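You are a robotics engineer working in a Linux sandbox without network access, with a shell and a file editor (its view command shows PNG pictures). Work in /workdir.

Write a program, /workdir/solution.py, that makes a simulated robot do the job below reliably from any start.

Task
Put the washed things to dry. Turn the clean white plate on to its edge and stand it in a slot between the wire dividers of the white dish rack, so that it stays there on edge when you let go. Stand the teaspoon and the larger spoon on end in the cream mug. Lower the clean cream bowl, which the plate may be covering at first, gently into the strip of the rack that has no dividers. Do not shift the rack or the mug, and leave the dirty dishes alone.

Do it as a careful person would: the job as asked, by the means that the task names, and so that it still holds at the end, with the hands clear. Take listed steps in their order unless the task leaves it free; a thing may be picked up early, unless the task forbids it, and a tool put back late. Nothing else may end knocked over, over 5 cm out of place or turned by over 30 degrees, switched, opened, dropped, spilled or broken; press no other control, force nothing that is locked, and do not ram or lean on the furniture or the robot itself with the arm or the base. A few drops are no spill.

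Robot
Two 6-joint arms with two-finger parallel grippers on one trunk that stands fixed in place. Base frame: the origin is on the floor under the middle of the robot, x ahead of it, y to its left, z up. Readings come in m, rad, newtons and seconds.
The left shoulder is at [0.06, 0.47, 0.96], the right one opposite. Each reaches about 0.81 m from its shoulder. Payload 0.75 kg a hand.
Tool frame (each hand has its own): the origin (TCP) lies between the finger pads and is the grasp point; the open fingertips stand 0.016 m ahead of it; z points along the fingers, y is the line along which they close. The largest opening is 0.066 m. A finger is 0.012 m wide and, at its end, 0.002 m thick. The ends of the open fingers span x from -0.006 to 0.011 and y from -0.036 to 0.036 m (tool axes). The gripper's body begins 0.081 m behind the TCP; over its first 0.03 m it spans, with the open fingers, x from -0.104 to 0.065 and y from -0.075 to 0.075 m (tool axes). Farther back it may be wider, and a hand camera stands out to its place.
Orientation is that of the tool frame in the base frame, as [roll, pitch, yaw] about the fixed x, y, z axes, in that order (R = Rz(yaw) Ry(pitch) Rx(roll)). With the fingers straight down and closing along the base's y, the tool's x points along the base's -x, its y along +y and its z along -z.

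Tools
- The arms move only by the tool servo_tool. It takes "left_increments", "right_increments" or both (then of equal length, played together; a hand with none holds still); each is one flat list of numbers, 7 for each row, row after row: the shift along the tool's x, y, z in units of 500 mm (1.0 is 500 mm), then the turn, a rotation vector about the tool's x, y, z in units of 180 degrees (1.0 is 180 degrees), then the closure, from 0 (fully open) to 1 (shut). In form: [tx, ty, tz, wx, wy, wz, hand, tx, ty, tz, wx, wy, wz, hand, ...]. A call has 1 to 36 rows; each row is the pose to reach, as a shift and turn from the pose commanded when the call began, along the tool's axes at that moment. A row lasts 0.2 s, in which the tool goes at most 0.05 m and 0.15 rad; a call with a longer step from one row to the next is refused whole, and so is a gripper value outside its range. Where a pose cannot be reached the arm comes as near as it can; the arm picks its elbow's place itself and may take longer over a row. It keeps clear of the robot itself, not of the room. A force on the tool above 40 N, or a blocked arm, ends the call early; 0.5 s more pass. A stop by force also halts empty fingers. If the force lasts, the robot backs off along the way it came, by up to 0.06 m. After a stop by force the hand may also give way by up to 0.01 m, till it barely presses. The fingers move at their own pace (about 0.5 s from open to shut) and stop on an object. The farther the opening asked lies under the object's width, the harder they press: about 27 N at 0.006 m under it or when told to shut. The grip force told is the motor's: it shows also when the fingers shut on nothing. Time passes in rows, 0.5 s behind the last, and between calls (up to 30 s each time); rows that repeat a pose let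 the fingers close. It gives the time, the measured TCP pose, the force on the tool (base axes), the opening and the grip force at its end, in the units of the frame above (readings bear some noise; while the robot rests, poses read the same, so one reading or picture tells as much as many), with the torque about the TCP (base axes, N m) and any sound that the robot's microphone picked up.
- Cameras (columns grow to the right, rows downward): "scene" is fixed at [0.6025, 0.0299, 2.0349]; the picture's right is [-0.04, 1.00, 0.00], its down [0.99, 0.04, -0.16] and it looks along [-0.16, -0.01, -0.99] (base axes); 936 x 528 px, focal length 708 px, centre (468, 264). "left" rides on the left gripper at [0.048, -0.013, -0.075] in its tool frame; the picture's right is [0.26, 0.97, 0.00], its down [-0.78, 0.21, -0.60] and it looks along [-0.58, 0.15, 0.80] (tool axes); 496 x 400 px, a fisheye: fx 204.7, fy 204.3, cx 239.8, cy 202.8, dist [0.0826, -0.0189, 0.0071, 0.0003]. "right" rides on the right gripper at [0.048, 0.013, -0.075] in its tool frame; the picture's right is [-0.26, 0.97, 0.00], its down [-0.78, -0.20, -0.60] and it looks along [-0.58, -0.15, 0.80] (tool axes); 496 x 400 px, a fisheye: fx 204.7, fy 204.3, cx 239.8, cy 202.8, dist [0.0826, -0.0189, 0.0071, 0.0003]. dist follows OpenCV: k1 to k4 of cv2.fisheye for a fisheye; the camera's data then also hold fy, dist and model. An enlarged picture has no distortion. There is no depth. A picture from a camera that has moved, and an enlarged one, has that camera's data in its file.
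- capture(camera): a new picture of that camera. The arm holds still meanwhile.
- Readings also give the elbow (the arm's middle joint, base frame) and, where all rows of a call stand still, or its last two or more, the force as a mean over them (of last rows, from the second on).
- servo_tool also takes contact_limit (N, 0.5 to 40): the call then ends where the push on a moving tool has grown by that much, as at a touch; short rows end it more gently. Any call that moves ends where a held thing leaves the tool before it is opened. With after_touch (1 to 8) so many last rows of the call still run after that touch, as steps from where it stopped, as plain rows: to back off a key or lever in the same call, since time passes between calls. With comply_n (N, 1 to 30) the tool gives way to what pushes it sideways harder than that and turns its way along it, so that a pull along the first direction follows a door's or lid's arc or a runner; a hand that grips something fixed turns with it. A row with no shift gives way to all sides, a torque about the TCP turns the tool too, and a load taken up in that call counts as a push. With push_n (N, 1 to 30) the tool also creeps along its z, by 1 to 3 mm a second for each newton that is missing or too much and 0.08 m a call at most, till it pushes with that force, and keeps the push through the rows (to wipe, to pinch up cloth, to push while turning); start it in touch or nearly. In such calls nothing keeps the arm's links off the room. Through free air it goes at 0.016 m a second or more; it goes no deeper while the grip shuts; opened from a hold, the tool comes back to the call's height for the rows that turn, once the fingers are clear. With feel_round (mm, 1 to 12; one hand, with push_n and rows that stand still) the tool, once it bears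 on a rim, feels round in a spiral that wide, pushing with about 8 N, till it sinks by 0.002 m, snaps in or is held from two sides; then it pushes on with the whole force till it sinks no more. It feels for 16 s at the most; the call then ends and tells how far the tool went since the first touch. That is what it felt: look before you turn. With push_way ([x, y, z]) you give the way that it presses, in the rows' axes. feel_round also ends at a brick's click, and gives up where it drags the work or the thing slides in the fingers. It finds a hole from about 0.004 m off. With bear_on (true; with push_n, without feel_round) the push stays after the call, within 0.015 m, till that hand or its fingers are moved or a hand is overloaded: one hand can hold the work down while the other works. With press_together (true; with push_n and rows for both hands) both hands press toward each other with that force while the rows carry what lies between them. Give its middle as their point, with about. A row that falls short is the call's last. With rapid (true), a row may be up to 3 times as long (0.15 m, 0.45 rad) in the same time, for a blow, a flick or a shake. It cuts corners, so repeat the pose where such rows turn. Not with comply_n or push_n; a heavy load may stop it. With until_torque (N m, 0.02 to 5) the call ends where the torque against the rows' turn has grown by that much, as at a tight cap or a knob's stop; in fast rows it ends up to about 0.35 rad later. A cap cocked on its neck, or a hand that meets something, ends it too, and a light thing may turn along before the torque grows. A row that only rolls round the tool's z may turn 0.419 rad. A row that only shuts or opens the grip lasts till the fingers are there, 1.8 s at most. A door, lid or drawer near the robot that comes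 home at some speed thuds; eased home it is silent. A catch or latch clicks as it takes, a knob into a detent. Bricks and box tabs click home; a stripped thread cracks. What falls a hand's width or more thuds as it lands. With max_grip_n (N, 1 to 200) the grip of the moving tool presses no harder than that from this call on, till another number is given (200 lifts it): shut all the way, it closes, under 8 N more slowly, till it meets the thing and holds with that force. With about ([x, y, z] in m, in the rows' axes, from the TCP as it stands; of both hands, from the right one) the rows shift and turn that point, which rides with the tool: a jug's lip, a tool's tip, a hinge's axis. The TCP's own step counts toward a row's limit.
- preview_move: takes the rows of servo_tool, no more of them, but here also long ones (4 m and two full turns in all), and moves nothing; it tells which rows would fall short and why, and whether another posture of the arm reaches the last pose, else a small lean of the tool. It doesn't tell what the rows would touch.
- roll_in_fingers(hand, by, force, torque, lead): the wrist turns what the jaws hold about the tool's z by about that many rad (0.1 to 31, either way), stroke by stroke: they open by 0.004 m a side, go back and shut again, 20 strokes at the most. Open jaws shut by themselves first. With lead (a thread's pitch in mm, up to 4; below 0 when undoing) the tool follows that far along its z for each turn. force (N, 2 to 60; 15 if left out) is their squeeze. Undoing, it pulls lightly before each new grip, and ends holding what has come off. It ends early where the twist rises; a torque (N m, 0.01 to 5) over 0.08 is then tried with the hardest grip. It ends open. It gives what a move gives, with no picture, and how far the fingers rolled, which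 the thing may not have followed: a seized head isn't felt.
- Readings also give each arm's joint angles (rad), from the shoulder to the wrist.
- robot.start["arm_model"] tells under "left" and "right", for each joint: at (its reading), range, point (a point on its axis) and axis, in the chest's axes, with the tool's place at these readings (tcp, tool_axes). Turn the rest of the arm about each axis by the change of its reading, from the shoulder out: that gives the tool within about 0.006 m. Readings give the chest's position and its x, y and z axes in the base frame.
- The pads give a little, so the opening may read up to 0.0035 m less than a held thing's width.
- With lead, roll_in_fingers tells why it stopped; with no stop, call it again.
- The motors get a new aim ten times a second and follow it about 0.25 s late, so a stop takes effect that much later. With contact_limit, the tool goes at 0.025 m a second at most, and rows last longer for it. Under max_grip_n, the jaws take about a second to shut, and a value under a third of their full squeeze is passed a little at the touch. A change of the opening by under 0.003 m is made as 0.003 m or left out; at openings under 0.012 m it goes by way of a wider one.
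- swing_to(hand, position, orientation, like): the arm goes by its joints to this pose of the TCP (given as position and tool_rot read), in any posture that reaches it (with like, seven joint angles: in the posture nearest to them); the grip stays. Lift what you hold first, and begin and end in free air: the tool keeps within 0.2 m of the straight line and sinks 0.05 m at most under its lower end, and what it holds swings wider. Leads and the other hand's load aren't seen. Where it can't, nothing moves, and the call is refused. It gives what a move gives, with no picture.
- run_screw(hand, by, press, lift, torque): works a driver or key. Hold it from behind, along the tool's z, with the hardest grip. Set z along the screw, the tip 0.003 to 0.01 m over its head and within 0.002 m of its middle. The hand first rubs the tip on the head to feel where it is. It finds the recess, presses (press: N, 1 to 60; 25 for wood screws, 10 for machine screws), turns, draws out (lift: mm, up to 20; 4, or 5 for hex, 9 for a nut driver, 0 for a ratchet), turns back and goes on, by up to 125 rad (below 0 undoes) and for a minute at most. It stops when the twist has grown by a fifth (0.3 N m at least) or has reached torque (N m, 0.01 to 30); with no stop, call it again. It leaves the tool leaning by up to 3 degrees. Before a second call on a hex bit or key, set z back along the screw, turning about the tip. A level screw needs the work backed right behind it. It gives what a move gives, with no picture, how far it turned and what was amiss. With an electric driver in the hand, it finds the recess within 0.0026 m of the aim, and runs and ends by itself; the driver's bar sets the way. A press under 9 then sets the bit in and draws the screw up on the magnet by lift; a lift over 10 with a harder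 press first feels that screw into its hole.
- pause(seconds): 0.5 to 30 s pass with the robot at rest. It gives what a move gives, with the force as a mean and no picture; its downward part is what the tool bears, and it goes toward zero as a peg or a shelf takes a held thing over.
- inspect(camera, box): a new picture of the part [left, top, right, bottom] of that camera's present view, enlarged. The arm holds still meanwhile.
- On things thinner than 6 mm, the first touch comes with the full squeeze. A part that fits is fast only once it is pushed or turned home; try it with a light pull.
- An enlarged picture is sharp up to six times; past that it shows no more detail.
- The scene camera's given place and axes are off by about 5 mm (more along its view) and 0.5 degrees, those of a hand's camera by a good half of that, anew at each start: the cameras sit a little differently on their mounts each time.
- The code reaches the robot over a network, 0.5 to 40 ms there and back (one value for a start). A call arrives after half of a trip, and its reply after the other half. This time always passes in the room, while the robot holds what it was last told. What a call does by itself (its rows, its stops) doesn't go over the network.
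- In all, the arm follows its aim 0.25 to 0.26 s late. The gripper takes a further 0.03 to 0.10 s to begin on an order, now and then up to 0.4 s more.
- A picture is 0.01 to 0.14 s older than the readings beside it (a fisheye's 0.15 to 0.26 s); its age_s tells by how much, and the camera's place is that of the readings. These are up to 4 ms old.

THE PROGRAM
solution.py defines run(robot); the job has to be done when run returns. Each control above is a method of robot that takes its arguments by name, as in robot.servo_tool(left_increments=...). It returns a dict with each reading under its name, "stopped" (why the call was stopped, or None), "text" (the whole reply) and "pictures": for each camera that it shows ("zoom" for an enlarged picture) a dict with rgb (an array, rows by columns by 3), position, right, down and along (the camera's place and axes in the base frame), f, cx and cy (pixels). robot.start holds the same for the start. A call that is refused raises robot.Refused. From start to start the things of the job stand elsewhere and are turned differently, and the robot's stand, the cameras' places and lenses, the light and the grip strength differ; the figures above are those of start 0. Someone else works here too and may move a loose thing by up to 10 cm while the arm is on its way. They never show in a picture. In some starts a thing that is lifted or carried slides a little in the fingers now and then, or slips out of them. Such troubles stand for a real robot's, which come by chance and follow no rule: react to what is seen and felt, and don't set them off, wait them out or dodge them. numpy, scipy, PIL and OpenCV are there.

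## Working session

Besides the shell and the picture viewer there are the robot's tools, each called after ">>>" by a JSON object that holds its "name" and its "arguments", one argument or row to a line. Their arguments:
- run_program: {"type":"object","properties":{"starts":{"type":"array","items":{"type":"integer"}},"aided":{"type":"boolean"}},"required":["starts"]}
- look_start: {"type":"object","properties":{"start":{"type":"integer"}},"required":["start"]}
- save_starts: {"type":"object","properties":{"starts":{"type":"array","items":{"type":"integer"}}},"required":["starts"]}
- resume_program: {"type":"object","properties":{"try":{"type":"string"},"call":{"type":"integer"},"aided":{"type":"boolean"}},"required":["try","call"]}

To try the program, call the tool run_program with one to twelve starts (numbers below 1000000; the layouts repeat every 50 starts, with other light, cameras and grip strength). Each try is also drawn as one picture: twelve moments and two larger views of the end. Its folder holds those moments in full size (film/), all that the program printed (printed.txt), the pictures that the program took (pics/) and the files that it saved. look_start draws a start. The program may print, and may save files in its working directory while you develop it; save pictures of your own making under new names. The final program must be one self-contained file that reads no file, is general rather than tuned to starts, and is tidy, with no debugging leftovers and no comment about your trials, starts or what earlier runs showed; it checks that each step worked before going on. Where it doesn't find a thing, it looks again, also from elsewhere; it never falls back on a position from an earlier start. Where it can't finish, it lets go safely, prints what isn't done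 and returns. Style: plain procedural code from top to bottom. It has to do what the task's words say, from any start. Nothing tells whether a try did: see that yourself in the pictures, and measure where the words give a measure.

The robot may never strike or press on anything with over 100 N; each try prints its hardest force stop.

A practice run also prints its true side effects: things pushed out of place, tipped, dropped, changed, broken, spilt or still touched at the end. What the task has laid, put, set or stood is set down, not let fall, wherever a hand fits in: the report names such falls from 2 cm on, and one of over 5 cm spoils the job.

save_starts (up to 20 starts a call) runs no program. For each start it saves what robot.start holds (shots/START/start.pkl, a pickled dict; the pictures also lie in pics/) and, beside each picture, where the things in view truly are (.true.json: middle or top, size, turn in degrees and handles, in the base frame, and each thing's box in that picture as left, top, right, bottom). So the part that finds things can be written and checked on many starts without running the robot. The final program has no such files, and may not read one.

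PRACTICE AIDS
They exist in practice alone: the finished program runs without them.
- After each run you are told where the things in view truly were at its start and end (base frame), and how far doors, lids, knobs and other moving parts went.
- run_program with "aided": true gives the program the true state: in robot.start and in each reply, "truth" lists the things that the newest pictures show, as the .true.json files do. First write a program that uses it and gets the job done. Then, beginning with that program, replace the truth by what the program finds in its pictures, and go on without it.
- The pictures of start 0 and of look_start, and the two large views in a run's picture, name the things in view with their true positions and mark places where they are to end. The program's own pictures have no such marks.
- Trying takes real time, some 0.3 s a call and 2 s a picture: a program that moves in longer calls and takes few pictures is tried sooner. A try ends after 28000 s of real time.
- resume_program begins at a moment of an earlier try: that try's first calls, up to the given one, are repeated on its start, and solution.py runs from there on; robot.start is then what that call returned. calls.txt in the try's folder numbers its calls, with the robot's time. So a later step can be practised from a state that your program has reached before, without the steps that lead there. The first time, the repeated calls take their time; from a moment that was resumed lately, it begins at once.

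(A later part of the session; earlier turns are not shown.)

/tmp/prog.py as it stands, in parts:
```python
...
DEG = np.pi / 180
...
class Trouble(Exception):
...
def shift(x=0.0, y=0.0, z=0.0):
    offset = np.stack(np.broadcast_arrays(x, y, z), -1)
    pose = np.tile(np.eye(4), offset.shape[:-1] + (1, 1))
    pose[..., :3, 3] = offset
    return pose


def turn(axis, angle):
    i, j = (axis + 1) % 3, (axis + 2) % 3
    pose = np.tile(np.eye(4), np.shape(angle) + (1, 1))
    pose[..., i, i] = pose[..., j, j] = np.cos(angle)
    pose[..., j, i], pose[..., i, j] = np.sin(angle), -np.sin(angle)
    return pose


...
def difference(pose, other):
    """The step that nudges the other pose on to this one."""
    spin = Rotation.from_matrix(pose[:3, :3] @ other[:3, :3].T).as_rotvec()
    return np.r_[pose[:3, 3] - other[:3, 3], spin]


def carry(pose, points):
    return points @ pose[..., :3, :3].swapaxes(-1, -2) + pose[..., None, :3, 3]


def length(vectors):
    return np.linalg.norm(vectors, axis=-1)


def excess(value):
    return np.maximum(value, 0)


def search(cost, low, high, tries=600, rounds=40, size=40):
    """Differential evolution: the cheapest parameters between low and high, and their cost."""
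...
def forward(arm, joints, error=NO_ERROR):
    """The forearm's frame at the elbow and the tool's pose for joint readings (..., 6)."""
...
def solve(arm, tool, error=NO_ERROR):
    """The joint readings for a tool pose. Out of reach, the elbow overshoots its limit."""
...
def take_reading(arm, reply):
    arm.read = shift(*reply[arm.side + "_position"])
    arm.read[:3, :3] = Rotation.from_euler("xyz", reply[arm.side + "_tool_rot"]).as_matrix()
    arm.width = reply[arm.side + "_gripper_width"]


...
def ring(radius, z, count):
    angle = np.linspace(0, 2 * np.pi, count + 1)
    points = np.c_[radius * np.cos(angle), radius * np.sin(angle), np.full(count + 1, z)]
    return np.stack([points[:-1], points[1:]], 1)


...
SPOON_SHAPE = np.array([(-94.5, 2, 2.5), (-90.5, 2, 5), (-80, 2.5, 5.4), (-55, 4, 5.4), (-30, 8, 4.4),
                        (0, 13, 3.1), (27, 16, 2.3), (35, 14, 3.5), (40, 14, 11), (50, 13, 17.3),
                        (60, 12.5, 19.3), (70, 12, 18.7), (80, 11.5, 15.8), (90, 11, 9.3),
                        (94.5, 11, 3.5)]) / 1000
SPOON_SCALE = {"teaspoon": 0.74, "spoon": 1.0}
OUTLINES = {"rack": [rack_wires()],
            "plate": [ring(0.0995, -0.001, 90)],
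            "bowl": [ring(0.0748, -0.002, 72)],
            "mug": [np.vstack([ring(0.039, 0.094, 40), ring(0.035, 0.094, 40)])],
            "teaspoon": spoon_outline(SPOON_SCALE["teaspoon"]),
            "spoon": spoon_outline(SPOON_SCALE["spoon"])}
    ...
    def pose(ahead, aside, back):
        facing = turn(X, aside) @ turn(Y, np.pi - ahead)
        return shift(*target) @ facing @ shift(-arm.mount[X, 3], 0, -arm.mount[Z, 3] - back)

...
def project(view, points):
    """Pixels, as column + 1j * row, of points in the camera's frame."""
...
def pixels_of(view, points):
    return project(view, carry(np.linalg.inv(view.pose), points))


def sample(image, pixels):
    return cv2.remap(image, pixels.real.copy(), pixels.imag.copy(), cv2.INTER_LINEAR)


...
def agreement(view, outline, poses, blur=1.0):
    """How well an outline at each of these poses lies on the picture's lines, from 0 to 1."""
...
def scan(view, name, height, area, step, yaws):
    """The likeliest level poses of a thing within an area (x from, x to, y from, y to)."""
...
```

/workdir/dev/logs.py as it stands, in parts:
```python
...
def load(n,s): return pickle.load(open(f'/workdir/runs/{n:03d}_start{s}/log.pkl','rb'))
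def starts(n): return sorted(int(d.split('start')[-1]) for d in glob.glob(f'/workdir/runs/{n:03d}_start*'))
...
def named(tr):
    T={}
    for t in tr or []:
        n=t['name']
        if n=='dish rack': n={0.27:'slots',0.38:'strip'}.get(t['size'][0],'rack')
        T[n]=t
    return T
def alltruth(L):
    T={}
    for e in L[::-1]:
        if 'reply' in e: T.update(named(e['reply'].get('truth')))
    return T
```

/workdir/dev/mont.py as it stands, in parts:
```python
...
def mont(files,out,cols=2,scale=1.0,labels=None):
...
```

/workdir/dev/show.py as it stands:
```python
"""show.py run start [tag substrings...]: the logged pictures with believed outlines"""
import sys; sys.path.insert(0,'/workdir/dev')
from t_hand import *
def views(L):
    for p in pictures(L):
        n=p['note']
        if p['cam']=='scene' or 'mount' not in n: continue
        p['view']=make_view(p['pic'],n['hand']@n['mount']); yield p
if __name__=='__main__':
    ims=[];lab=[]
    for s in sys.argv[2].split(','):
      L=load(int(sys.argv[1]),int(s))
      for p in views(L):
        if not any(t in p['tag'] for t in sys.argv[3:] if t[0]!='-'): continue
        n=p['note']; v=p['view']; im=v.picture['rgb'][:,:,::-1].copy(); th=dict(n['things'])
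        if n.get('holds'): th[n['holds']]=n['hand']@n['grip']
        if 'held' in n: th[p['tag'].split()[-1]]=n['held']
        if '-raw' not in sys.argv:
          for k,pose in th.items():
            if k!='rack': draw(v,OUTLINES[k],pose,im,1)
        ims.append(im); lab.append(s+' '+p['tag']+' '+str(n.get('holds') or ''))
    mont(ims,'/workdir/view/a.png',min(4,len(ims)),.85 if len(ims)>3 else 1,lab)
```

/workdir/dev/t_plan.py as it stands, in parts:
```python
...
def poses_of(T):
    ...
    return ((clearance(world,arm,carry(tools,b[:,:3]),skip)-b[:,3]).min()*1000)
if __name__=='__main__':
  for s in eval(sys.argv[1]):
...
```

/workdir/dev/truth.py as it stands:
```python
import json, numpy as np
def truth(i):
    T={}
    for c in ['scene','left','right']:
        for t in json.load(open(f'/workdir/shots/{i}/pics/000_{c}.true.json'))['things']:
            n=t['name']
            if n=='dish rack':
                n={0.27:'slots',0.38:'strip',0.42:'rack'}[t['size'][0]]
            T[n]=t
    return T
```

View /workdir/view/a.png

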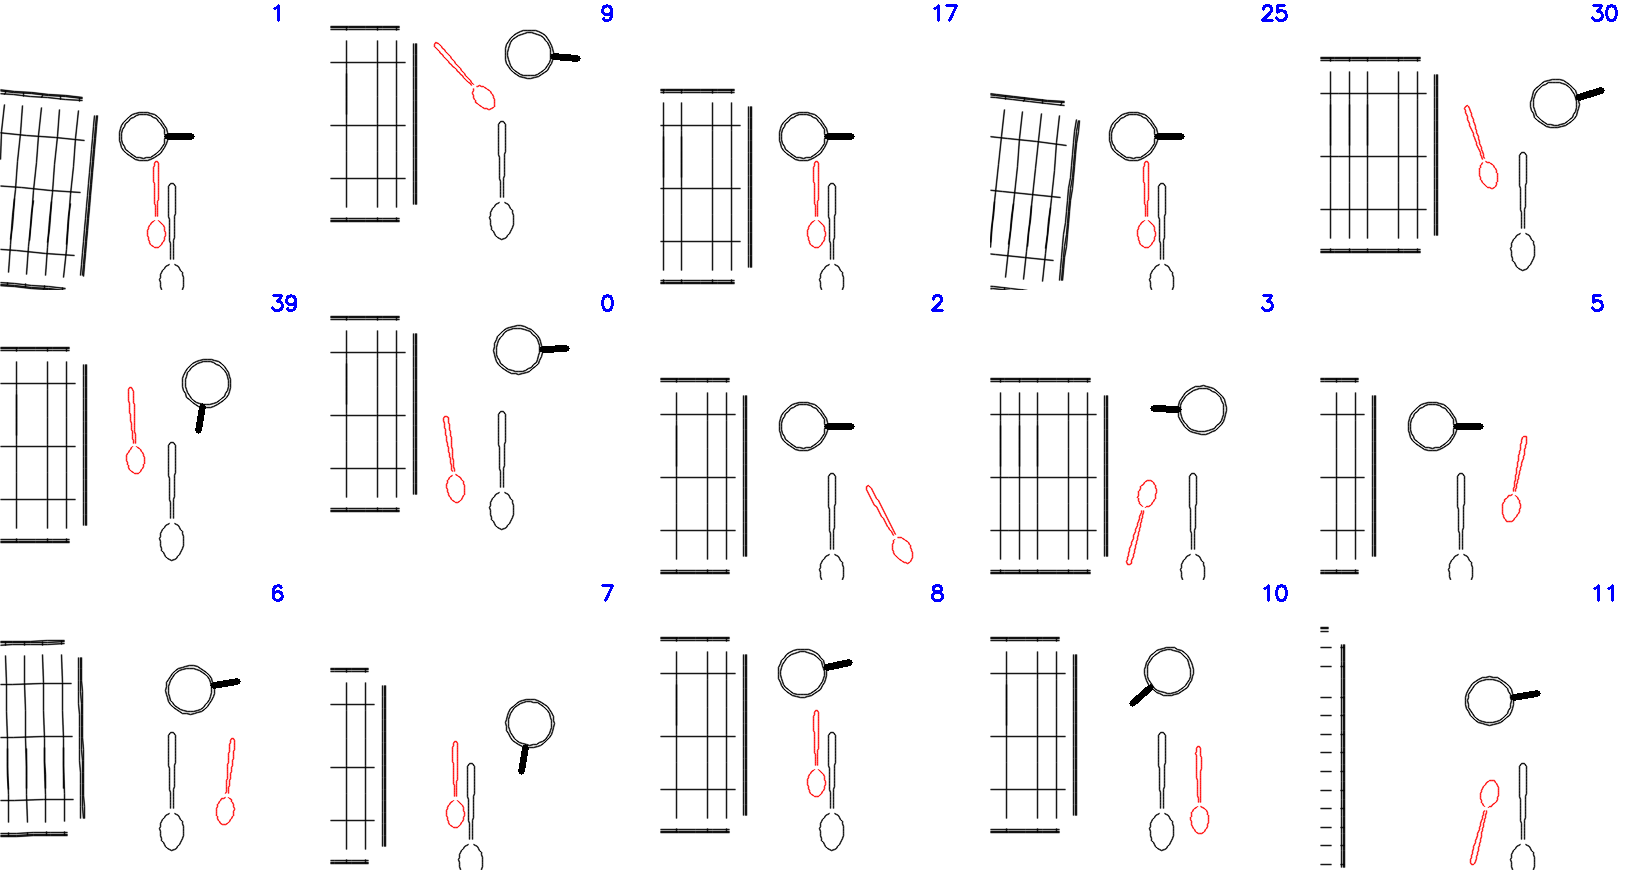

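```bash
cd /workdir && cat > dev/insert.py <<'E'
"""insert.py run name: true and believed pose of the held thing in the rack's frame during put"""
import sys; sys.path.insert(0,'/workdir/dev')
from show import *
NM={'plate':'side plate','bowl':'cereal bowl'}; n=sys.argv[2]
for s in (starts(int(sys.argv[1])) if len(sys.argv)<4 else eval(sys.argv[3])):
    L=load(int(sys.argv[1]),s); T=alltruth(L); tr=shift(*T['strip']['top'][:2],.9)@turn(Z,(T['strip']['yaw']+90)*DEG)@shift(.083); rack=None; on=0
    for i,e in enumerate(L):
        if 'things' in e: rack=e['things']['rack']; on=e['tag'].startswith('put') or on
        if 'held' in e and 'reply' in e and e['held'][0]==n and on:
            t=named(e['reply'].get('truth')).get(NM[n])
            if not t: continue
            P=np.linalg.inv(rack)@e['held'][1]@e['held'][2]@shift(z={'plate':-.01,'bowl':-.034}[n]); c=carry(np.linalg.inv(tr),np.array([t['centre']]))[0]
            print(s,i,e['held'][3],'true',(c*1000).round(),t['tilt'],(t['yaw']-T['strip']['yaw'])%180-90,'bel',(P[:3,3]*1000).round(),'%.0f %.0f'%(np.degrees(np.arccos(abs(P[2,2]))),np.degrees(np.arctan2(P[1,2],P[0,2]))%180-90),'F',e['reply']['left_wrist_force'])
E
python3 dev/insert.py 16 plate "[73,62,1]"; python3 dev/insert.py 15 plate
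```

```text
73 55 slide true [ 43. 160. 216.] 87 3.0 bel [ 45. 156. 218.] 90 0 F [-1.9, 2.0, -5.0]
73 56 slide true [ 40. 161. 212.] 86 3.0 bel [ 42. 158. 214.] 90 0 F [12.8, -7.0, 8.6]
73 57 slide true [ 38. 161. 212.] 86 2.0 bel [ 40. 158. 213.] 90 -0 F [-5.2, 3.9, -14.5]
73 58 slide true [ 38. 162. 215.] 86 2.0 bel [ 40. 158. 217.] 90 -0 F [-7.5, 2.9, -17.0]
73 59 slide true [ 38. 171. 157.] 83 2.0 bel [ 41. 162. 158.] 89 0 F [18.5, -8.8, 10.5]
73 60 slide true [ 38. 171. 157.] 82 2.0 bel [ 41. 161. 158.] 90 0 F [14.4, -6.2, 7.3]
73 61 slide true [ 38. 171. 157.] 82 2.0 bel [ 41. 160. 158.] 90 -0 F [6.5, 0.4, -1.0]
73 62 slide true [ 34. 175. 142.] 80 -3.0 bel [ 42. 160. 143.] 88 -1 F [7.7, 2.4, 28.7]
73 65 set_grip true [ 32. 180. 118.] 85 -2.0 bel [ 37. 155. 122.] 88 0 F [2.2, 1.5, 6.6]
62 53 slide true [ 47. 148. 205.] 89 2.0 bel [ 46. 153. 200.] 89 0 F [15.9, -19.4, 9.2]
62 54 slide true [ 42. 153. 221.] 91 4.0 bel [ 41. 158. 217.] 90 0 F [8.1, -9.4, -2.0]
62 55 slide true [ 40. 156. 164.] 91 3.0 bel [ 38. 161. 159.] 90 -0 F [14.2, -15.9, 5.3]
62 56 slide true [ 40. 155. 165.] 91 4.0 bel [ 37. 160. 160.] 90 -0 F [1.7, -2.1, -4.9]
62 57 slide true [ 41. 156. 167.] 91 4.0 bel [ 39. 160. 162.] 90 0 F [-5.3, 7.7, -11.0]
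62 58 slide true [ 42. 151. 169.] 91 4.0 bel [ 39. 156. 164.] 89 -0 F [-6.8, 9.2, -10.0]
62 59 slide true [ 46. 153. 124.] 90 3.0 bel [ 43. 157. 119.] 89 -0 F [3.0, -6.6, 12.5]
62 62 set_grip true [ 52. 147. 121.] 81 -10.0 bel [ 43. 157. 117.] 89 -0 F [2.7, -3.5, 6.1]
1 55 slide true [ 39.  45. 219.] 90 0.0 bel [ 40.  42. 214.] 89 0 F [13.0, -30.8, 18.1]
1 56 slide true [ 40.  46. 222.] 91 0.0 bel [ 41.  43. 216.] 90 -0 F [12.7, -31.5, 17.9]
1 57 slide true [ 43.  40. 164.] 91 0.0 bel [ 43.  39. 158.] 90 -0 F [10.2, -24.8, 9.5]
1 58 slide true [ 39.  39. 171.] 91 1.0 bel [ 40.  37. 166.] 89 0 F [-3.3, 10.3, -14.6]
1 59 slide true [ 41.  40. 173.] 92 1.0 bel [ 41.  39. 167.] 89 0 F [-5.4, 13.0, -10.1]
1 60 slide true [ 40.  42. 168.] 90 0.0 bel [ 41.  41. 162.] 90 -0 F [-7.8, 18.7, -13.8]
1 61 slide true [ 33.  37. 124.] 90 0.0 bel [ 31.  40. 120.] 89 0 F [4.8, -7.6, 16.8]
1 64 set_grip true [ 44.  37. 122.] 90 0.0 bel [ 35.  43. 114.] 89 -0 F [-0.4, 3.0, 2.7]
```

```bash
cd /workdir && python3 - <<'E'
import sys; sys.path.insert(0,'/workdir/dev')
from show import *
ims=[];lab=[]
for s in (73,62,1,85):
    V=[p for p in views(load(16,s)) if p['tag']=='put'][:2]
    for p in V: ims.append(p['view'].picture['rgb'][:,:,::-1].copy()); lab.append(str(s)+p['cam'])
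mont(ims,'/workdir/view/a.png',4,.95,lab)
E
```

```text
(no output)
```

View /workdir/view/a.png

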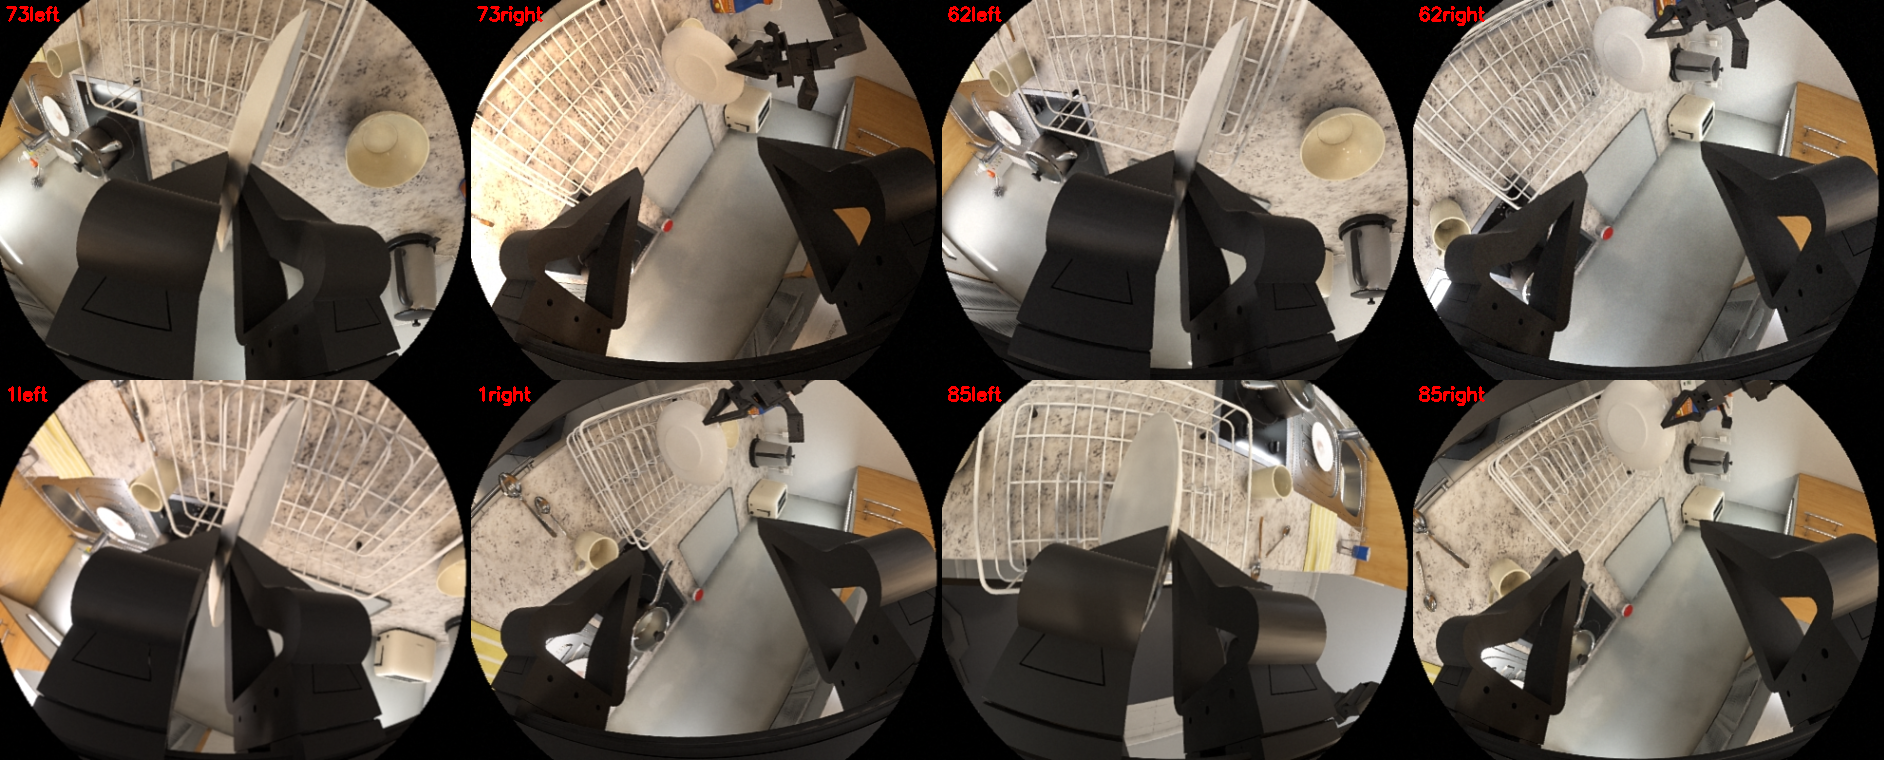

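```bash
cd /workdir && cat > dev/t_force.py <<'E'
import sys; sys.path.insert(0,'/workdir/dev')
from show import *
def jac(arm,q):
    T=forward(arm,q)[1]; return np.array([difference(forward(arm,q+1e-5*e)[1],T)/1e-5 for e in np.eye(6)]).T
R=[]
for n in eval(sys.argv[1]):
  for s in starts(n):
    L=load(n,s); prev={}
    for i,e in enumerate(L):
        if e['name']!='servo_tool': continue
        r=e['reply']; side='left' if 'left_increments' in e['kw'] else 'right'
        arm=SimpleNamespace(side=side,shoulder=np.array([.06,.47 if side=='left' else -.47,.96])); take_reading(arm,r); q=solve(arm,arm.read)
        if q[2]<.3: continue
        J=jac(arm,q); w=np.r_[r[side+'_wrist_force'],r[side+'_wrist_torque']]; R.append((n,s,i,length(w[:3]),*(J.T@w),*q,*length(np.linalg.inv(J)[:,:3]),*arm.read[:3,3]))
R=np.array(R); print(len(R)); print('tau pct',np.percentile(abs(R[:,4:10]),[50,80,95],axis=0).round(2)); print('F pct',np.percentile(R[:,3],[50,80,95,99]))
for r in R[np.argsort(-R[:,3])[:14]]: print(r[:4].round(),'tau',r[4:10].round(1),'q',r[10:16].round(2),'gain',r[16:22].round(1),r[22:].round(2))
E
python3 dev/t_force.py "[15,16]"; grep -v "^ " runs/016_start85/out.txt | cut -c1-160 | head -12
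```

```text
459
tau pct [[0.51 1.81 3.65 0.31 2.03 0.04]
 [1.18 3.63 5.53 0.84 3.94 0.08]
 [2.26 5.32 7.23 1.38 5.8  0.11]]
F pct [14.2204 23.8583 31.5557 36.526 ]
[16.  1. 56. 38.] tau [-1.1 -1.3 -6.5 -0.  -7.1 -0.1] q [-1.21  0.43  0.62  0.23  1.45 -0.93] gain [ 2.3  8.  15.9  1.4  8.   2.7] [ 0.3  -0.03  1.2 ]
[ 16. 130.  53.  38.] tau [-1.1 -1.9 -7.2 -0.3 -7.1 -0.1] q [-0.78  0.41  0.67  0.08  1.52 -0.63] gain [ 2.3  7.2 14.2  1.2  7.3  2.1] [0.46 0.1  1.18]
[16.  1. 55. 38.] tau [-0.9 -1.6 -6.3  0.  -7.1 -0. ] q [-1.2   0.47  0.56  0.23  1.49 -0.92] gain [ 2.3  9.3 18.5  1.3  9.3  2.9] [ 0.3  -0.04  1.2 ]
[16.  9. 53. 37.] tau [-0.2 -1.  -6.9 -0.  -6.7 -0. ] q [-0.62  0.37  0.76 -0.    1.45 -0.61] gain [ 2.3  6.2 12.   1.2  6.3  2.1] [0.5  0.15 1.18]
[16.  9. 56. 37.] tau [ 0.3 -0.8 -6.8 -0.  -6.7 -0.1] q [-0.63  0.33  0.77  0.01  1.44 -0.6 ] gain [ 2.4  6.  11.7  1.4  6.1  2.1] [0.49 0.16 1.2 ]
[ 15.   4. 160.  36.] tau [ 0.8 -0.7 -4.9  0.3 -6.6  0. ] q [-0.96  0.65  0.44 -0.21  1.83 -0.97] gain [ 2.  13.9 27.8  0.9 13.8  3.6] [0.33 0.01 1.11]
[16.  1. 48. 36.] tau [ 2.8  5.3  8.  -0.5  6.8 -0. ] q [-1.11  0.43  0.62  0.47  1.57 -0.72] gain [ 2.3  7.9 15.6  1.1  7.2  4.1] [0.38 0.04 1.2 ]
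[16.  9. 47. 35.] tau [-0.3  6.2  7.6 -0.2  6.4 -0. ] q [-0.62  0.49  0.45 -0.01  1.69 -0.65] gain [ 2.3 13.  26.1  1.1 13.3  1.9] [0.49 0.16 1.2 ]
[16.  9. 55. 34.] tau [-0.1 -1.2 -6.5 -0.1 -6.2 -0.1] q [-0.63  0.33  0.76  0.01  1.45 -0.6 ] gain [ 2.4  6.1 11.9  1.4  6.2  2.1] [0.49 0.16 1.2 ]
[16. 62. 80. 34.] tau [ 0.1 -8.4 -7.9 -0.1  1.   0.1] q [ 0.03 -0.16  2.26  0.02  1.1   0.13] gain [3.7 3.7 3.9 0.2 3.8 3.6] [ 0.32 -0.46  0.92]
[ 16. 130.   8.  34.] tau [ 0.3  3.8  6.4 -0.3  5.4  0. ] q [-0.49  0.32  0.54  0.16  2.05 -0.39] gain [ 2.6  9.7 19.3  1.   9.8  2.8] [0.45 0.29 1.23]
[ 16. 130.  46.  34.] tau [-0.3  5.3  7.6 -0.3  7.1 -0. ] q [-0.78  0.49  0.46  0.08  1.69 -0.64] gain [ 2.3 12.4 24.9  1.1 12.6  2.1] [0.45 0.1  1.2 ]
[ 16.  73. 178.  34.] tau [ 0.8 -0.8 -6.   0.3 -6.3 -0.1] q [-0.88  0.53  0.69 -0.13  1.79 -0.94] gain [ 2.1  6.9 13.4  0.3  6.9  2.2] [0.36 0.06 1.09]
[ 16. 130.  67.  34.] tau [ 1.2  4.5  7.1 -0.2  6.1  0. ] q [-0.82  0.3   0.58  0.24  1.79 -0.73] gain [ 2.7  8.8 17.5  1.4  8.7  3. ] [0.41 0.16 1.25]
orient left 0.74 [9. 9. 1.] [ 0.4  4.2 -1.7]
orient right 0.73 [ 6. 13.  3.] [ 0.5  1.1 -1.7]
grip plate [ 0.09  0.31 -0.17  0.    0.78  1.9  -2.25  0.    0.98] 0.023
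sight plate 0.83 [-5.6 12.8 -9.8] [-0.2  1.4  1. ]
at grip [ 0.9  0.1 -3.8]
width 0.0044
orient left 0.61 [ 8. -9.  8.] [-0.5  0.  -0.3]
orient right 0.54 [ 9. -3.  6.] [-0.4  0.7  0.3]
in hand 0.32 [ 9. -3. -5.] [  1. -34.   2.]
Traceback (most recent call last):
<run_path>.Trouble: the left arm stopped in row 8 (left hand): the force on the tool passed its limit at 40 N (the readings are from after the stop); the comman
cpu 9 calls 55
```

```bash
cd /workdir && cat >> dev/t_force.py <<'E'
for lo,hi in((.3,.5),(.5,.65),(.65,.8),(.8,1),(1,1.3),(1.3,1.7),(1.7,2.2),(2.2,3)):
    m=(R[:,12]>lo)&(R[:,12]<hi)
    if m.any(): print(lo,m.sum(),np.percentile(R[m,3],[50,90,100]).round())
E
python3 dev/t_force.py "[12,13,14,15,16]" | tail -8; python3 - <<'E'
import sys; sys.path.insert(0,'/workdir/dev')
from show import *
L=load(16,85); e=L[54]; print(e['reply']['text'][:900]); print(np.round(e['kw']['left_increments'],3).reshape(-1,7)[[0,7,-1]]); print(L[47]['reply']['left_position'],L[47]['reply']['left_joint angles'])
E
cat runs/016_start85/printed.txt | head; sed -n 1,200p runs/016_start85/calls.txt | tail -4 | cut -c1-200
```

```text
0.3 8 [32. 35. 36.]
0.5 82 [26. 32. 38.]
0.65 71 [26. 34. 38.]
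0.8 116 [22. 27. 32.]
1 170 [18. 24. 29.]
1.3 183 [15. 19. 30.]
1.7 235 [11. 15. 22.]
2.2 81 [12. 15. 34.]
time: 84.5
left_position: [0.3022, -0.0296, 1.2005]
left_tool_rot: [2.841, -0.834, 0.203]
left_wrist_force: [-0.8, 2.6, -9.0]
left_wrist_torque: [-0.19, -0.19, -0.07]
left_gripper_width: 0.0038
left_finger_force: 28.9
left_joint angles: [1.379, 0.787, 0.0, 0.058, -0.815, 1.782, -2.093]
left_elbow: [0.109, 0.2201, 1.1289]
right_position: [0.3046, -0.2818, 1.3442]
right_tool_rot: [2.244, 0.204, 2.923]
right_wrist_force: [-4.6, -2.3, -12.2]
right_wrist_torque: [0.29, -0.25, -0.06]
right_gripper_width: 0.066
right_finger_force: 0.0
right_joint angles: [0.218, -0.297, 0.0, 1.129, 0.717, 1.655, 0.651]
right_elbow: [0.0301, -0.4771, 1.2639]
left joints allow a turn about the tool's z of: [1.047, -5.061]
chest position: [-0.0, -0.0001, 0.9599]
chest axes: [[1.0, 0.0, 0.0], [0.0, 1.0, 0.0], [0.0, 0.0, 1.0]]
stops so far: 1, the hardest at 40 N
stopped in row 8 (left hand): the force on the tool p
[[-0.004  0.002  0.001 -0.002  0.025  0.001  1.   ]
 [-0.03   0.017  0.009 -0.014  0.177  0.004  1.   ]
 [-0.03   0.017  0.009 -0.014  0.177  0.004  1.   ]]
[0.3244, 0.0095, 1.2065] [1.211, 0.62, 0.0, 0.22, -0.456, 1.827, -2.201]
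CRASH
38 81.5 s servo_tool
39 81.5 s capture
40 81.5 s capture
41 84.5 s servo_tool
```

```bash
cd /workdir
python3 - <<'E'
import sys; sys.path.insert(0,'/workdir/dev')
from show import *
ims=[];lab=[]
for n,s in ((15,4),(16,1),(16,9),(16,62),(16,73),(16,85),(16,130)):
    V=[p for p in views(load(n,s)) if p['tag']=='main' and p['cam']=='right' and p['zoom']][:3]
    for p in V[1:3 if s==4 else 2]: ims.append(cv2.resize(p['view'].picture['rgb'][:,:,::-1],(600,480))); lab.append(str(s))
print(V[0]['pic']['rgb'].shape,V[0]['pic']['f'])
mont(ims,'/workdir/view/a.png',4,.8,lab)
E
```

```text
(496, 496, 3) 337.9
```

View /workdir/view/a.png

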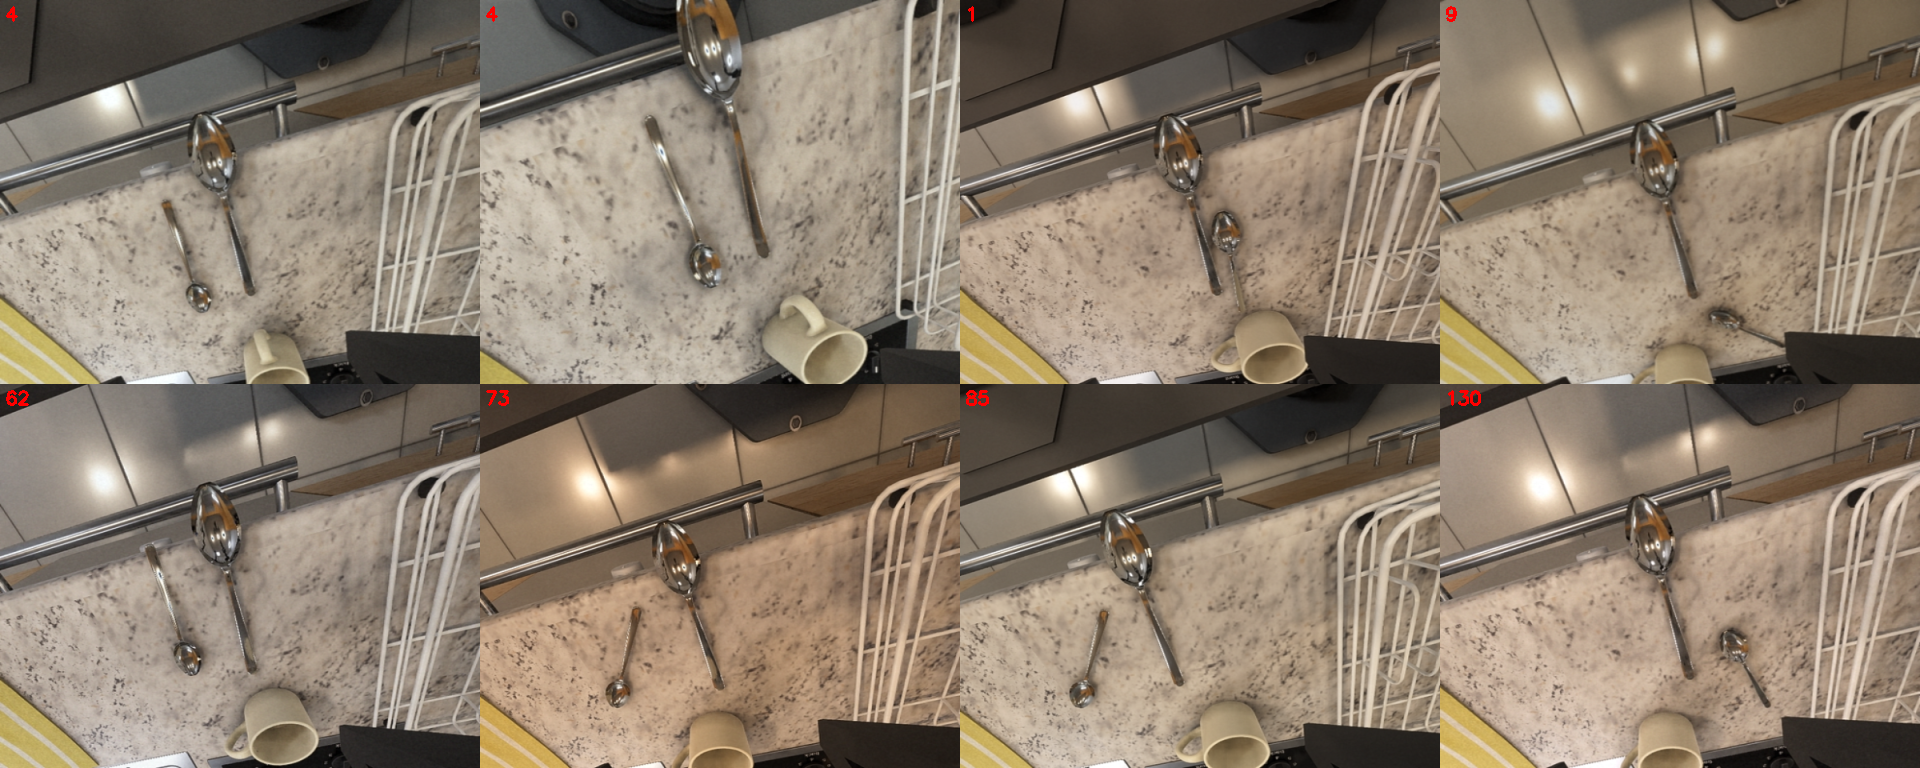

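```bash
cd /workdir && cat > dev/t_spoon5.py <<'E'
import sys,time; sys.path.insert(0,'/workdir/dev')
from show import *
from t_plan import poses_of
def data():
    for n,s in ((15,4),(16,1),(16,9),(16,62),(16,73),(16,85),(16,130)):
        L=load(n,s); fix=[e for e in L if e.get('tag')=='fix'][0]['fix']; P={k:np.linalg.inv(fix)@p for k,p in poses_of(alltruth(L)).items()}
        yield s,[p['view'] for p in views(L) if p['tag']=='main' and p['cam']=='right' and p['zoom']][:3],P
def strange(image):
    grey=cv2.GaussianBlur(image,(0,0),.6).mean(-1); lit=grey>.4*np.percentile(grey,90)
    usual=np.median(grey[lit]); near=cv2.medianBlur(np.uint8(grey),61).astype(np.float32)
    ground=np.where(abs(np.log((near+12)/(usual+12)))<.3,near,usual)
    return np.clip(abs(np.log((grey+12)/(ground+12)))/.5,0,1).astype(np.float32)
def probes(k):
    al,h,w=SPOON_SHAPE.T*k
    s=np.linspace(al[1],al[6],24); H=np.stack([np.c_[s,a*np.interp(s,al,w)+b,np.interp(s,al,h)] for a,b in((-1,-.005),(-.4,0),(.4,0),(1,.005))],1)
    t=np.linspace(0,2*np.pi,20,endpoint=False)+.16
    B=np.stack([np.c_[k*.065+(k*.029*a+b)*np.cos(t),(k*.019*a+b)*np.sin(t),0*t+.012*k] for a,b in((.4,0),(.8,0),(1,.005))],1)
    return H,B
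PR={n:probes(k) for n,k in SPOON_SCALE.items()}
def contrast(v,name,poses):
    tc=(np.linalg.inv(v.pose)@poses).reshape(-1,4,4)
    H,B=[sample(v.S,project(v,carry(tc,p.reshape(-1,3)))).reshape(len(tc),*p.shape[:2]) for p in PR[name]]
    return np.array([H[...,1:3].max(-1).mean(-1)-H[...,::3].mean(1).max(-1),B[...,:2].mean((1,2))-np.sort(B[...,2],-1)[:,:12].mean(-1)])
def total(v,name,P):
    t=(contrast(v,name,P)+np.array([agreement(v,p,P) for p in OUTLINES[name]]))/2
    return (t.mean(0)+t.min(0))/2
if __name__=='__main__':
  import inspect
  exec(inspect.getsource(S.scan).replace('[:4]','[:12]'))
  for s,V,P in data():
    for name in SPOON_SCALE:
      print(s,name[:3],end=' ')
      for v in V:
        v.S=strange(v.image); t0=time.time(); c0=P[name]; R=[]
        ok=lambda c:length(difference(c,c0)[:2])<.02 and abs(difference(c,c0)[5])<.2
        C=scan(v,name,.9,(.2,.7,-.62,-.12),.002,np.arange(0,360,3)*DEG); t1=time.time()-t0
        for i,c in enumerate(C):
            pf=lambda x:shift(x[0],x[1])@c@turn(Z,x[2]); sp=np.array([.008,.008,.06])
            x,val=search(lambda x:-total(v,name,pf(x)),-sp,sp,200,12); R.append((pf(x),-val,i))
        R.sort(key=lambda r:-r[1]); T=[r for r in R if ok(r[0])][:1]; F=[r for r in R if not ok(r[0])][:1]
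        print('| ',end='')
        for r in T+F:
            d=difference(r[0],c0); print('%s%.2f#%d(%.0f,%.0f,%.0f)'%('*' if ok(r[0]) else 'x',r[1],r[2],*(d[:2]*1000),d[5]/DEG),end=' ')
      print('%.1f %.1fs'%(t1,time.time()-t0))
E
python3 dev/t_spoon5.py
```

```text
4 tea | x0.42#0(191,235,9) | x0.41#10(-35,59,-176) | x0.40#8(-101,123,-88) 0.4 0.6s
4 spo | x0.36#6(150,168,175) | x0.36#4(-84,-33,-96) | x0.39#11(-69,-51,-88) 0.5 0.6s
1 tea | x0.52#2(102,127,173) | x0.40#0(-67,167,-1) | x0.47#10(-44,172,4) 0.4 0.6s
1 spo | x0.42#0(137,157,174) | x0.40#2(23,188,-0) | x0.43#0(125,188,0) 0.5 0.6s
9 tea | x0.42#2(52,135,130) | *0.52#11(3,8,-4) x0.39#4(-148,107,129) | *0.51#1(-6,4,-1) x0.42#8(-155,143,-32) 0.4 0.6s
9 spo | x0.41#5(192,199,173) | x0.36#2(32,168,4) | x0.46#2(-74,-54,-89) 0.5 0.6s
62 tea | x0.49#6(165,239,-2) | x0.42#11(-94,-11,91) | x0.44#4(164,255,-7) 0.4 0.6s
62 spo | x0.42#0(186,201,174) | *0.53#6(-8,8,1) x0.44#4(-89,-33,-94) | x0.42#1(140,215,172) 0.4 0.5s
73 tea | x0.38#10(231,-182,137) | *0.63#0(-2,3,0) x0.43#3(-30,96,-141) | x0.43#6(-14,99,-142) 0.4 0.6s
73 spo | x0.31#10(254,-265,-85) | *0.48#2(-1,4,0) x0.49#1(2,-75,145) | *0.49#0(5,5,1) x0.41#2(-76,-17,-86) 0.4 0.6s
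85 tea | x0.40#3(27,292,-131) | *0.58#8(-2,0,-0) x0.44#7(-122,6,128) | x0.41#2(9,334,38) 0.4 0.6s
85 spo | x0.38#4(92,231,7) | *0.48#0(-2,3,-0) x0.33#6(44,200,4) | *0.61#0(-3,8,-0) x0.42#3(39,244,8) 0.5 0.6s
130 tea | *0.66#0(-6,2,0) x0.43#2(106,123,155) | *0.54#3(-6,1,-3) x0.45#10(-113,-69,-17) | x0.47#5(-183,-106,-106) 0.4 0.5s
130 spo | x0.41#9(185,194,174) | *0.52#4(-3,0,1) x0.44#3(-87,-40,-95) | x0.44#1(43,197,7) 0.4 0.5s
```

```bash
cd /workdir && python3 - <<'E'
import sys; sys.path.insert(0,'/workdir/dev')
from t_spoon5 import *
ims=[];lab=[]
xs,ys=np.arange(.18,.7,.0012),np.arange(-.62,-.12,.0012); G=np.meshgrid(xs,ys,indexing='ij')
for s,V,P in data():
    if s in(1,9,62):
        for v in V:
            im=sample(v.image,pixels_of(v,np.dstack([*G,0*G[0]+.908])))[:,:,::-1].astype(np.uint8); ims.append(im.copy()); lab.append('%d %s'%(s,v.pose[:3,3].round(2)))
mont(ims,'/workdir/view/a.png',3,1,lab)
E
```

```text
(no output)
```

View /workdir/view/a.png

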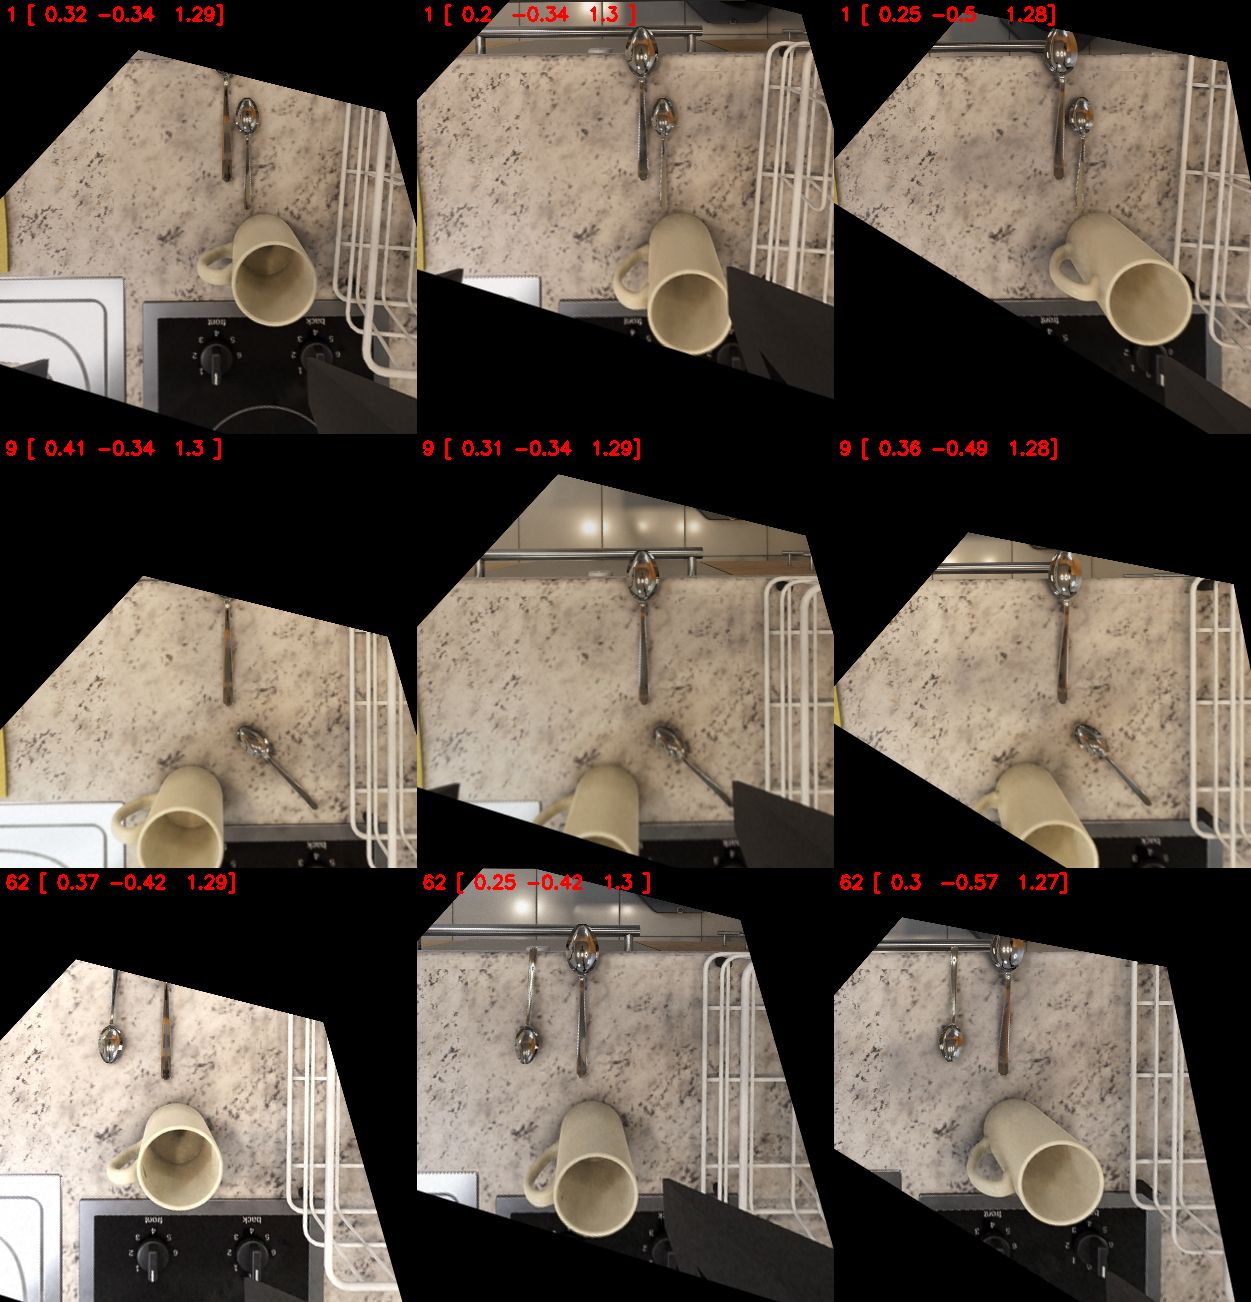

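```bash
cd /workdir && cat > dev/t_spoon6.py <<'E'
from t_spoon5 import *
def hide(v,P):
    m=np.zeros(v.image.shape[:2],np.uint8)
    hulls={'rack':np.array([(a,b,z) for a in np.linspace(-.16,.16,5) for b in np.linspace(-.21,.21,5) for z in(0.015,.125)]),'mug':np.vstack([ring(.04,z,12)[:,0] for z in(0,.095)])}
    for n,h in hulls.items():
        u=pixels_of(v,carry(P[n],h)); cv2.fillConvexPoly(m,cv2.convexHull(np.c_[u.real,u.imag].clip(-1e4,1e4).astype(np.int32)),1)
    return m>0
def con(v,name,poses):
    tc=(np.linalg.inv(v.pose)@poses).reshape(-1,4,4)
    H,B=[1-sample(1-v.S,project(v,carry(tc,p.reshape(-1,3)))).reshape(len(tc),*p.shape[:2]) for p in PR[name]]
    return np.array([H[...,1:3].max(-1).mean(-1)-H[...,::3].mean(1).max(-1),B[...,:2].mean((1,2))-np.sort(B[...,2],-1)[:,:12].mean(-1)])
def parts(v,name,P): return con(v,name,P),np.array([agreement(v,p,P) for p in OUTLINES[name]])
def tot(v,name,P):
    c,e=parts(v,name,P); t=np.sqrt(excess(c)*excess(e))
    return (t.mean(0)+t.min(0))/2
def scan3(v,name,area,step=.003):
    b=int(.105/step); xs,ys=np.arange(*area[:2],step),np.arange(*area[2:],step)
    G=np.meshgrid(xs[0]+step*np.arange(-b,len(xs)+b),ys[0]+step*np.arange(-b,len(ys)+b),indexing='ij')
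    M=1-sample(cv2.GaussianBlur(1-v.S,(0,0),1),pixels_of(v,np.dstack([*G,np.full_like(G[0],.909)])))
    best,by=np.zeros((2,len(xs),len(ys))); H,B=PR[name]
    for yaw in np.arange(0,360,4)*DEG:
        def mean(p):
            ij=np.round(carry(turn(Z,yaw),p.reshape(-1,3))[:,:2]/step).astype(int)+b
            return sum(M[i:i+len(xs),j:j+len(ys)] for i,j in ij)/len(ij)
        sc=[mean(H[::2,1:3])-np.maximum(mean(H[::2,0]),mean(H[::2,3])),mean(B[::2,:2])-.6*mean(B[:,2])-.1]
        t=(np.mean(sc,0)+np.min(sc,0))/2; by[t>best]=yaw; best=np.maximum(best,t)
    pk=np.argwhere((best==cv2.dilate(best,np.ones((5,5))))&(best>0)); pk=pk[np.argsort(-best[tuple(pk.T)])[:8]]
    return [shift(xs[i],ys[j],.9)@turn(Z,by[i,j]) for i,j in pk]
def polish(v,name,c,r=.008):
    pf=lambda x:shift(x[0],x[1])@c@turn(Z,x[2]); sp=np.array([r,r,.07])
    x,val=search(lambda x:-tot(v,name,pf(x)),-sp,sp,200,12); return pf(x),-val
if __name__=='__main__':
  for s,V,P in data():
    for v in V: v.S=np.where(hide(v,P),1,strange(v.image)).astype(np.float32)
    for name in SPOON_SCALE:
      print(s,name[:3],end=' '); t0=time.time(); c0=P[name]; R=[]
      ok=lambda c:length(difference(c,c0)[:2])<.02 and abs(difference(c,c0)[5])<.2
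      for k,v in enumerate(V):
        for i,c in enumerate(scan3(v,name,(.2,.7,-.62,-.12))):
            c,_=polish(v,name,c); sc=np.array([polish(u,name,c)[1] for u in V]); R.append((c,np.sort(sc)[-2:].mean(),sc,k,i))
      R.sort(key=lambda r:-r[1]); T=[r for r in R if ok(r[0])]; F=[r for r in R if not ok(r[0])][:2]
      for r in T[:1]+F:
        d=difference(r[0],c0); print('%s%.2f%s(%.0f,%.0f,%.0f)'%('*' if ok(r[0]) else 'x',r[1],r[2].round(2),*(d[:2]*1000),d[5]/DEG),end=' ')
      print([r[3:] for r in T][:3],'%.1fs'%(time.time()-t0))
E
cd dev && python3 t_spoon6.py
```

```text
4 tea *0.54[0.55 0.52 0.48](0,1,-0) x0.40[0.29 0.4  0.41](-30,61,-176) x0.39[0.14 0.41 0.37](-55,69,180) [(0, 0), (1, 4), (1, 0)] 1.3s
4 spo *0.44[0.24 0.44 0.45](-1,6,-0) x0.41[0.45 0.37 0.37](16,-54,178) x0.41[0.44 0.37 0.36](16,-54,178) [(2, 3), (2, 2), (1, 4)] 1.2s
1 tea *0.45[0.54 0.36 0.36](3,-0,-0) x0.41[0.35 0.44 0.38](-72,-22,-3) x0.41[0.35 0.44 0.38](-64,-25,-0) [(0, 2)] 1.3s
1 spo *0.44[0.32 0.44 0.44](2,-1,-1) x0.37[0.27 0.36 0.38](22,-0,4) x0.28[0.3  0.27 0.07](146,-255,-0) [(2, 4), (2, 0), (0, 0)] 1.2s
9 tea *0.50[0.5  0.51 0.48](2,8,-4) x0.44[0.37 0.44 0.44](-175,-59,-42) x0.43[0.37 0.45 0.42](-182,-53,-46) [(1, 7), (1, 1), (0, 0)] 1.2s
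9 spo *0.49[0.31 0.5  0.48](-0,6,-1) x0.46[0.46 0.46 0.41](182,80,43) x0.34[0.15 0.35 0.32](-21,4,1) [(2, 0), (2, 4), (0, 0)] 1.1s
62 tea *0.50[0.51 0.42 0.49](-5,8,-1) x0.45[0.46 0.37 0.44](-22,16,2) x0.43[0.25 0.44 0.42](-9,78,-177) [(0, 4), (2, 3)] 1.2s
62 spo *0.48[0.18 0.51 0.45](-8,14,0) x0.38[0.27 0.36 0.4 ](18,9,-0) x0.37[0.38 0.28 0.37](-17,-52,176) [(2, 4), (1, 1), (2, 5)] 1.2s
73 tea *0.58[0.53 0.62 0.52](-4,4,3) x0.44[0.45 0.43 0.43](-32,95,-142) x0.43[0.45 0.41 0.41](-37,102,-146) [(0, 0), (2, 0), (1, 0)] 1.2s
73 spo *0.47[0.44 0.47 0.47](-1,1,0) x0.47[0.46 0.48 0.39](2,-75,145) x0.47[0.46 0.48 0.39](5,-79,144) [(0, 0), (2, 1), (2, 6)] 1.2s
85 tea *0.55[0.53 0.57 0.52](-2,0,-1) x0.43[0.42 0.4  0.44](-43,95,-140) x0.43[0.42 0.41 0.43](-37,89,-137) [(1, 0), (2, 0), (0, 2)] 1.3s
85 spo *0.50[0.37 0.48 0.52](-2,2,-0) x0.45[0.43 0.47 0.37](19,-74,143) x0.45[0.43 0.47 0.37](20,-72,140) [(1, 0), (2, 3), (0, 0)] 1.2s
130 tea *0.60[0.66 0.54 0.43](-6,2,0) x0.43[0.2  0.48 0.38](-125,-66,-23) x0.43[0.16 0.49 0.37](-132,-69,-18) [(0, 0), (1, 0), (2, 0)] 1.2s
130 spo *0.49[0.27 0.52 0.46](-3,0,1) x0.43[0.44 0.42 0.36](114,74,19) x0.43[0.44 0.42 0.35](121,78,19) [(1, 2), (1, 0), (2, 1)] 1.2s
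```

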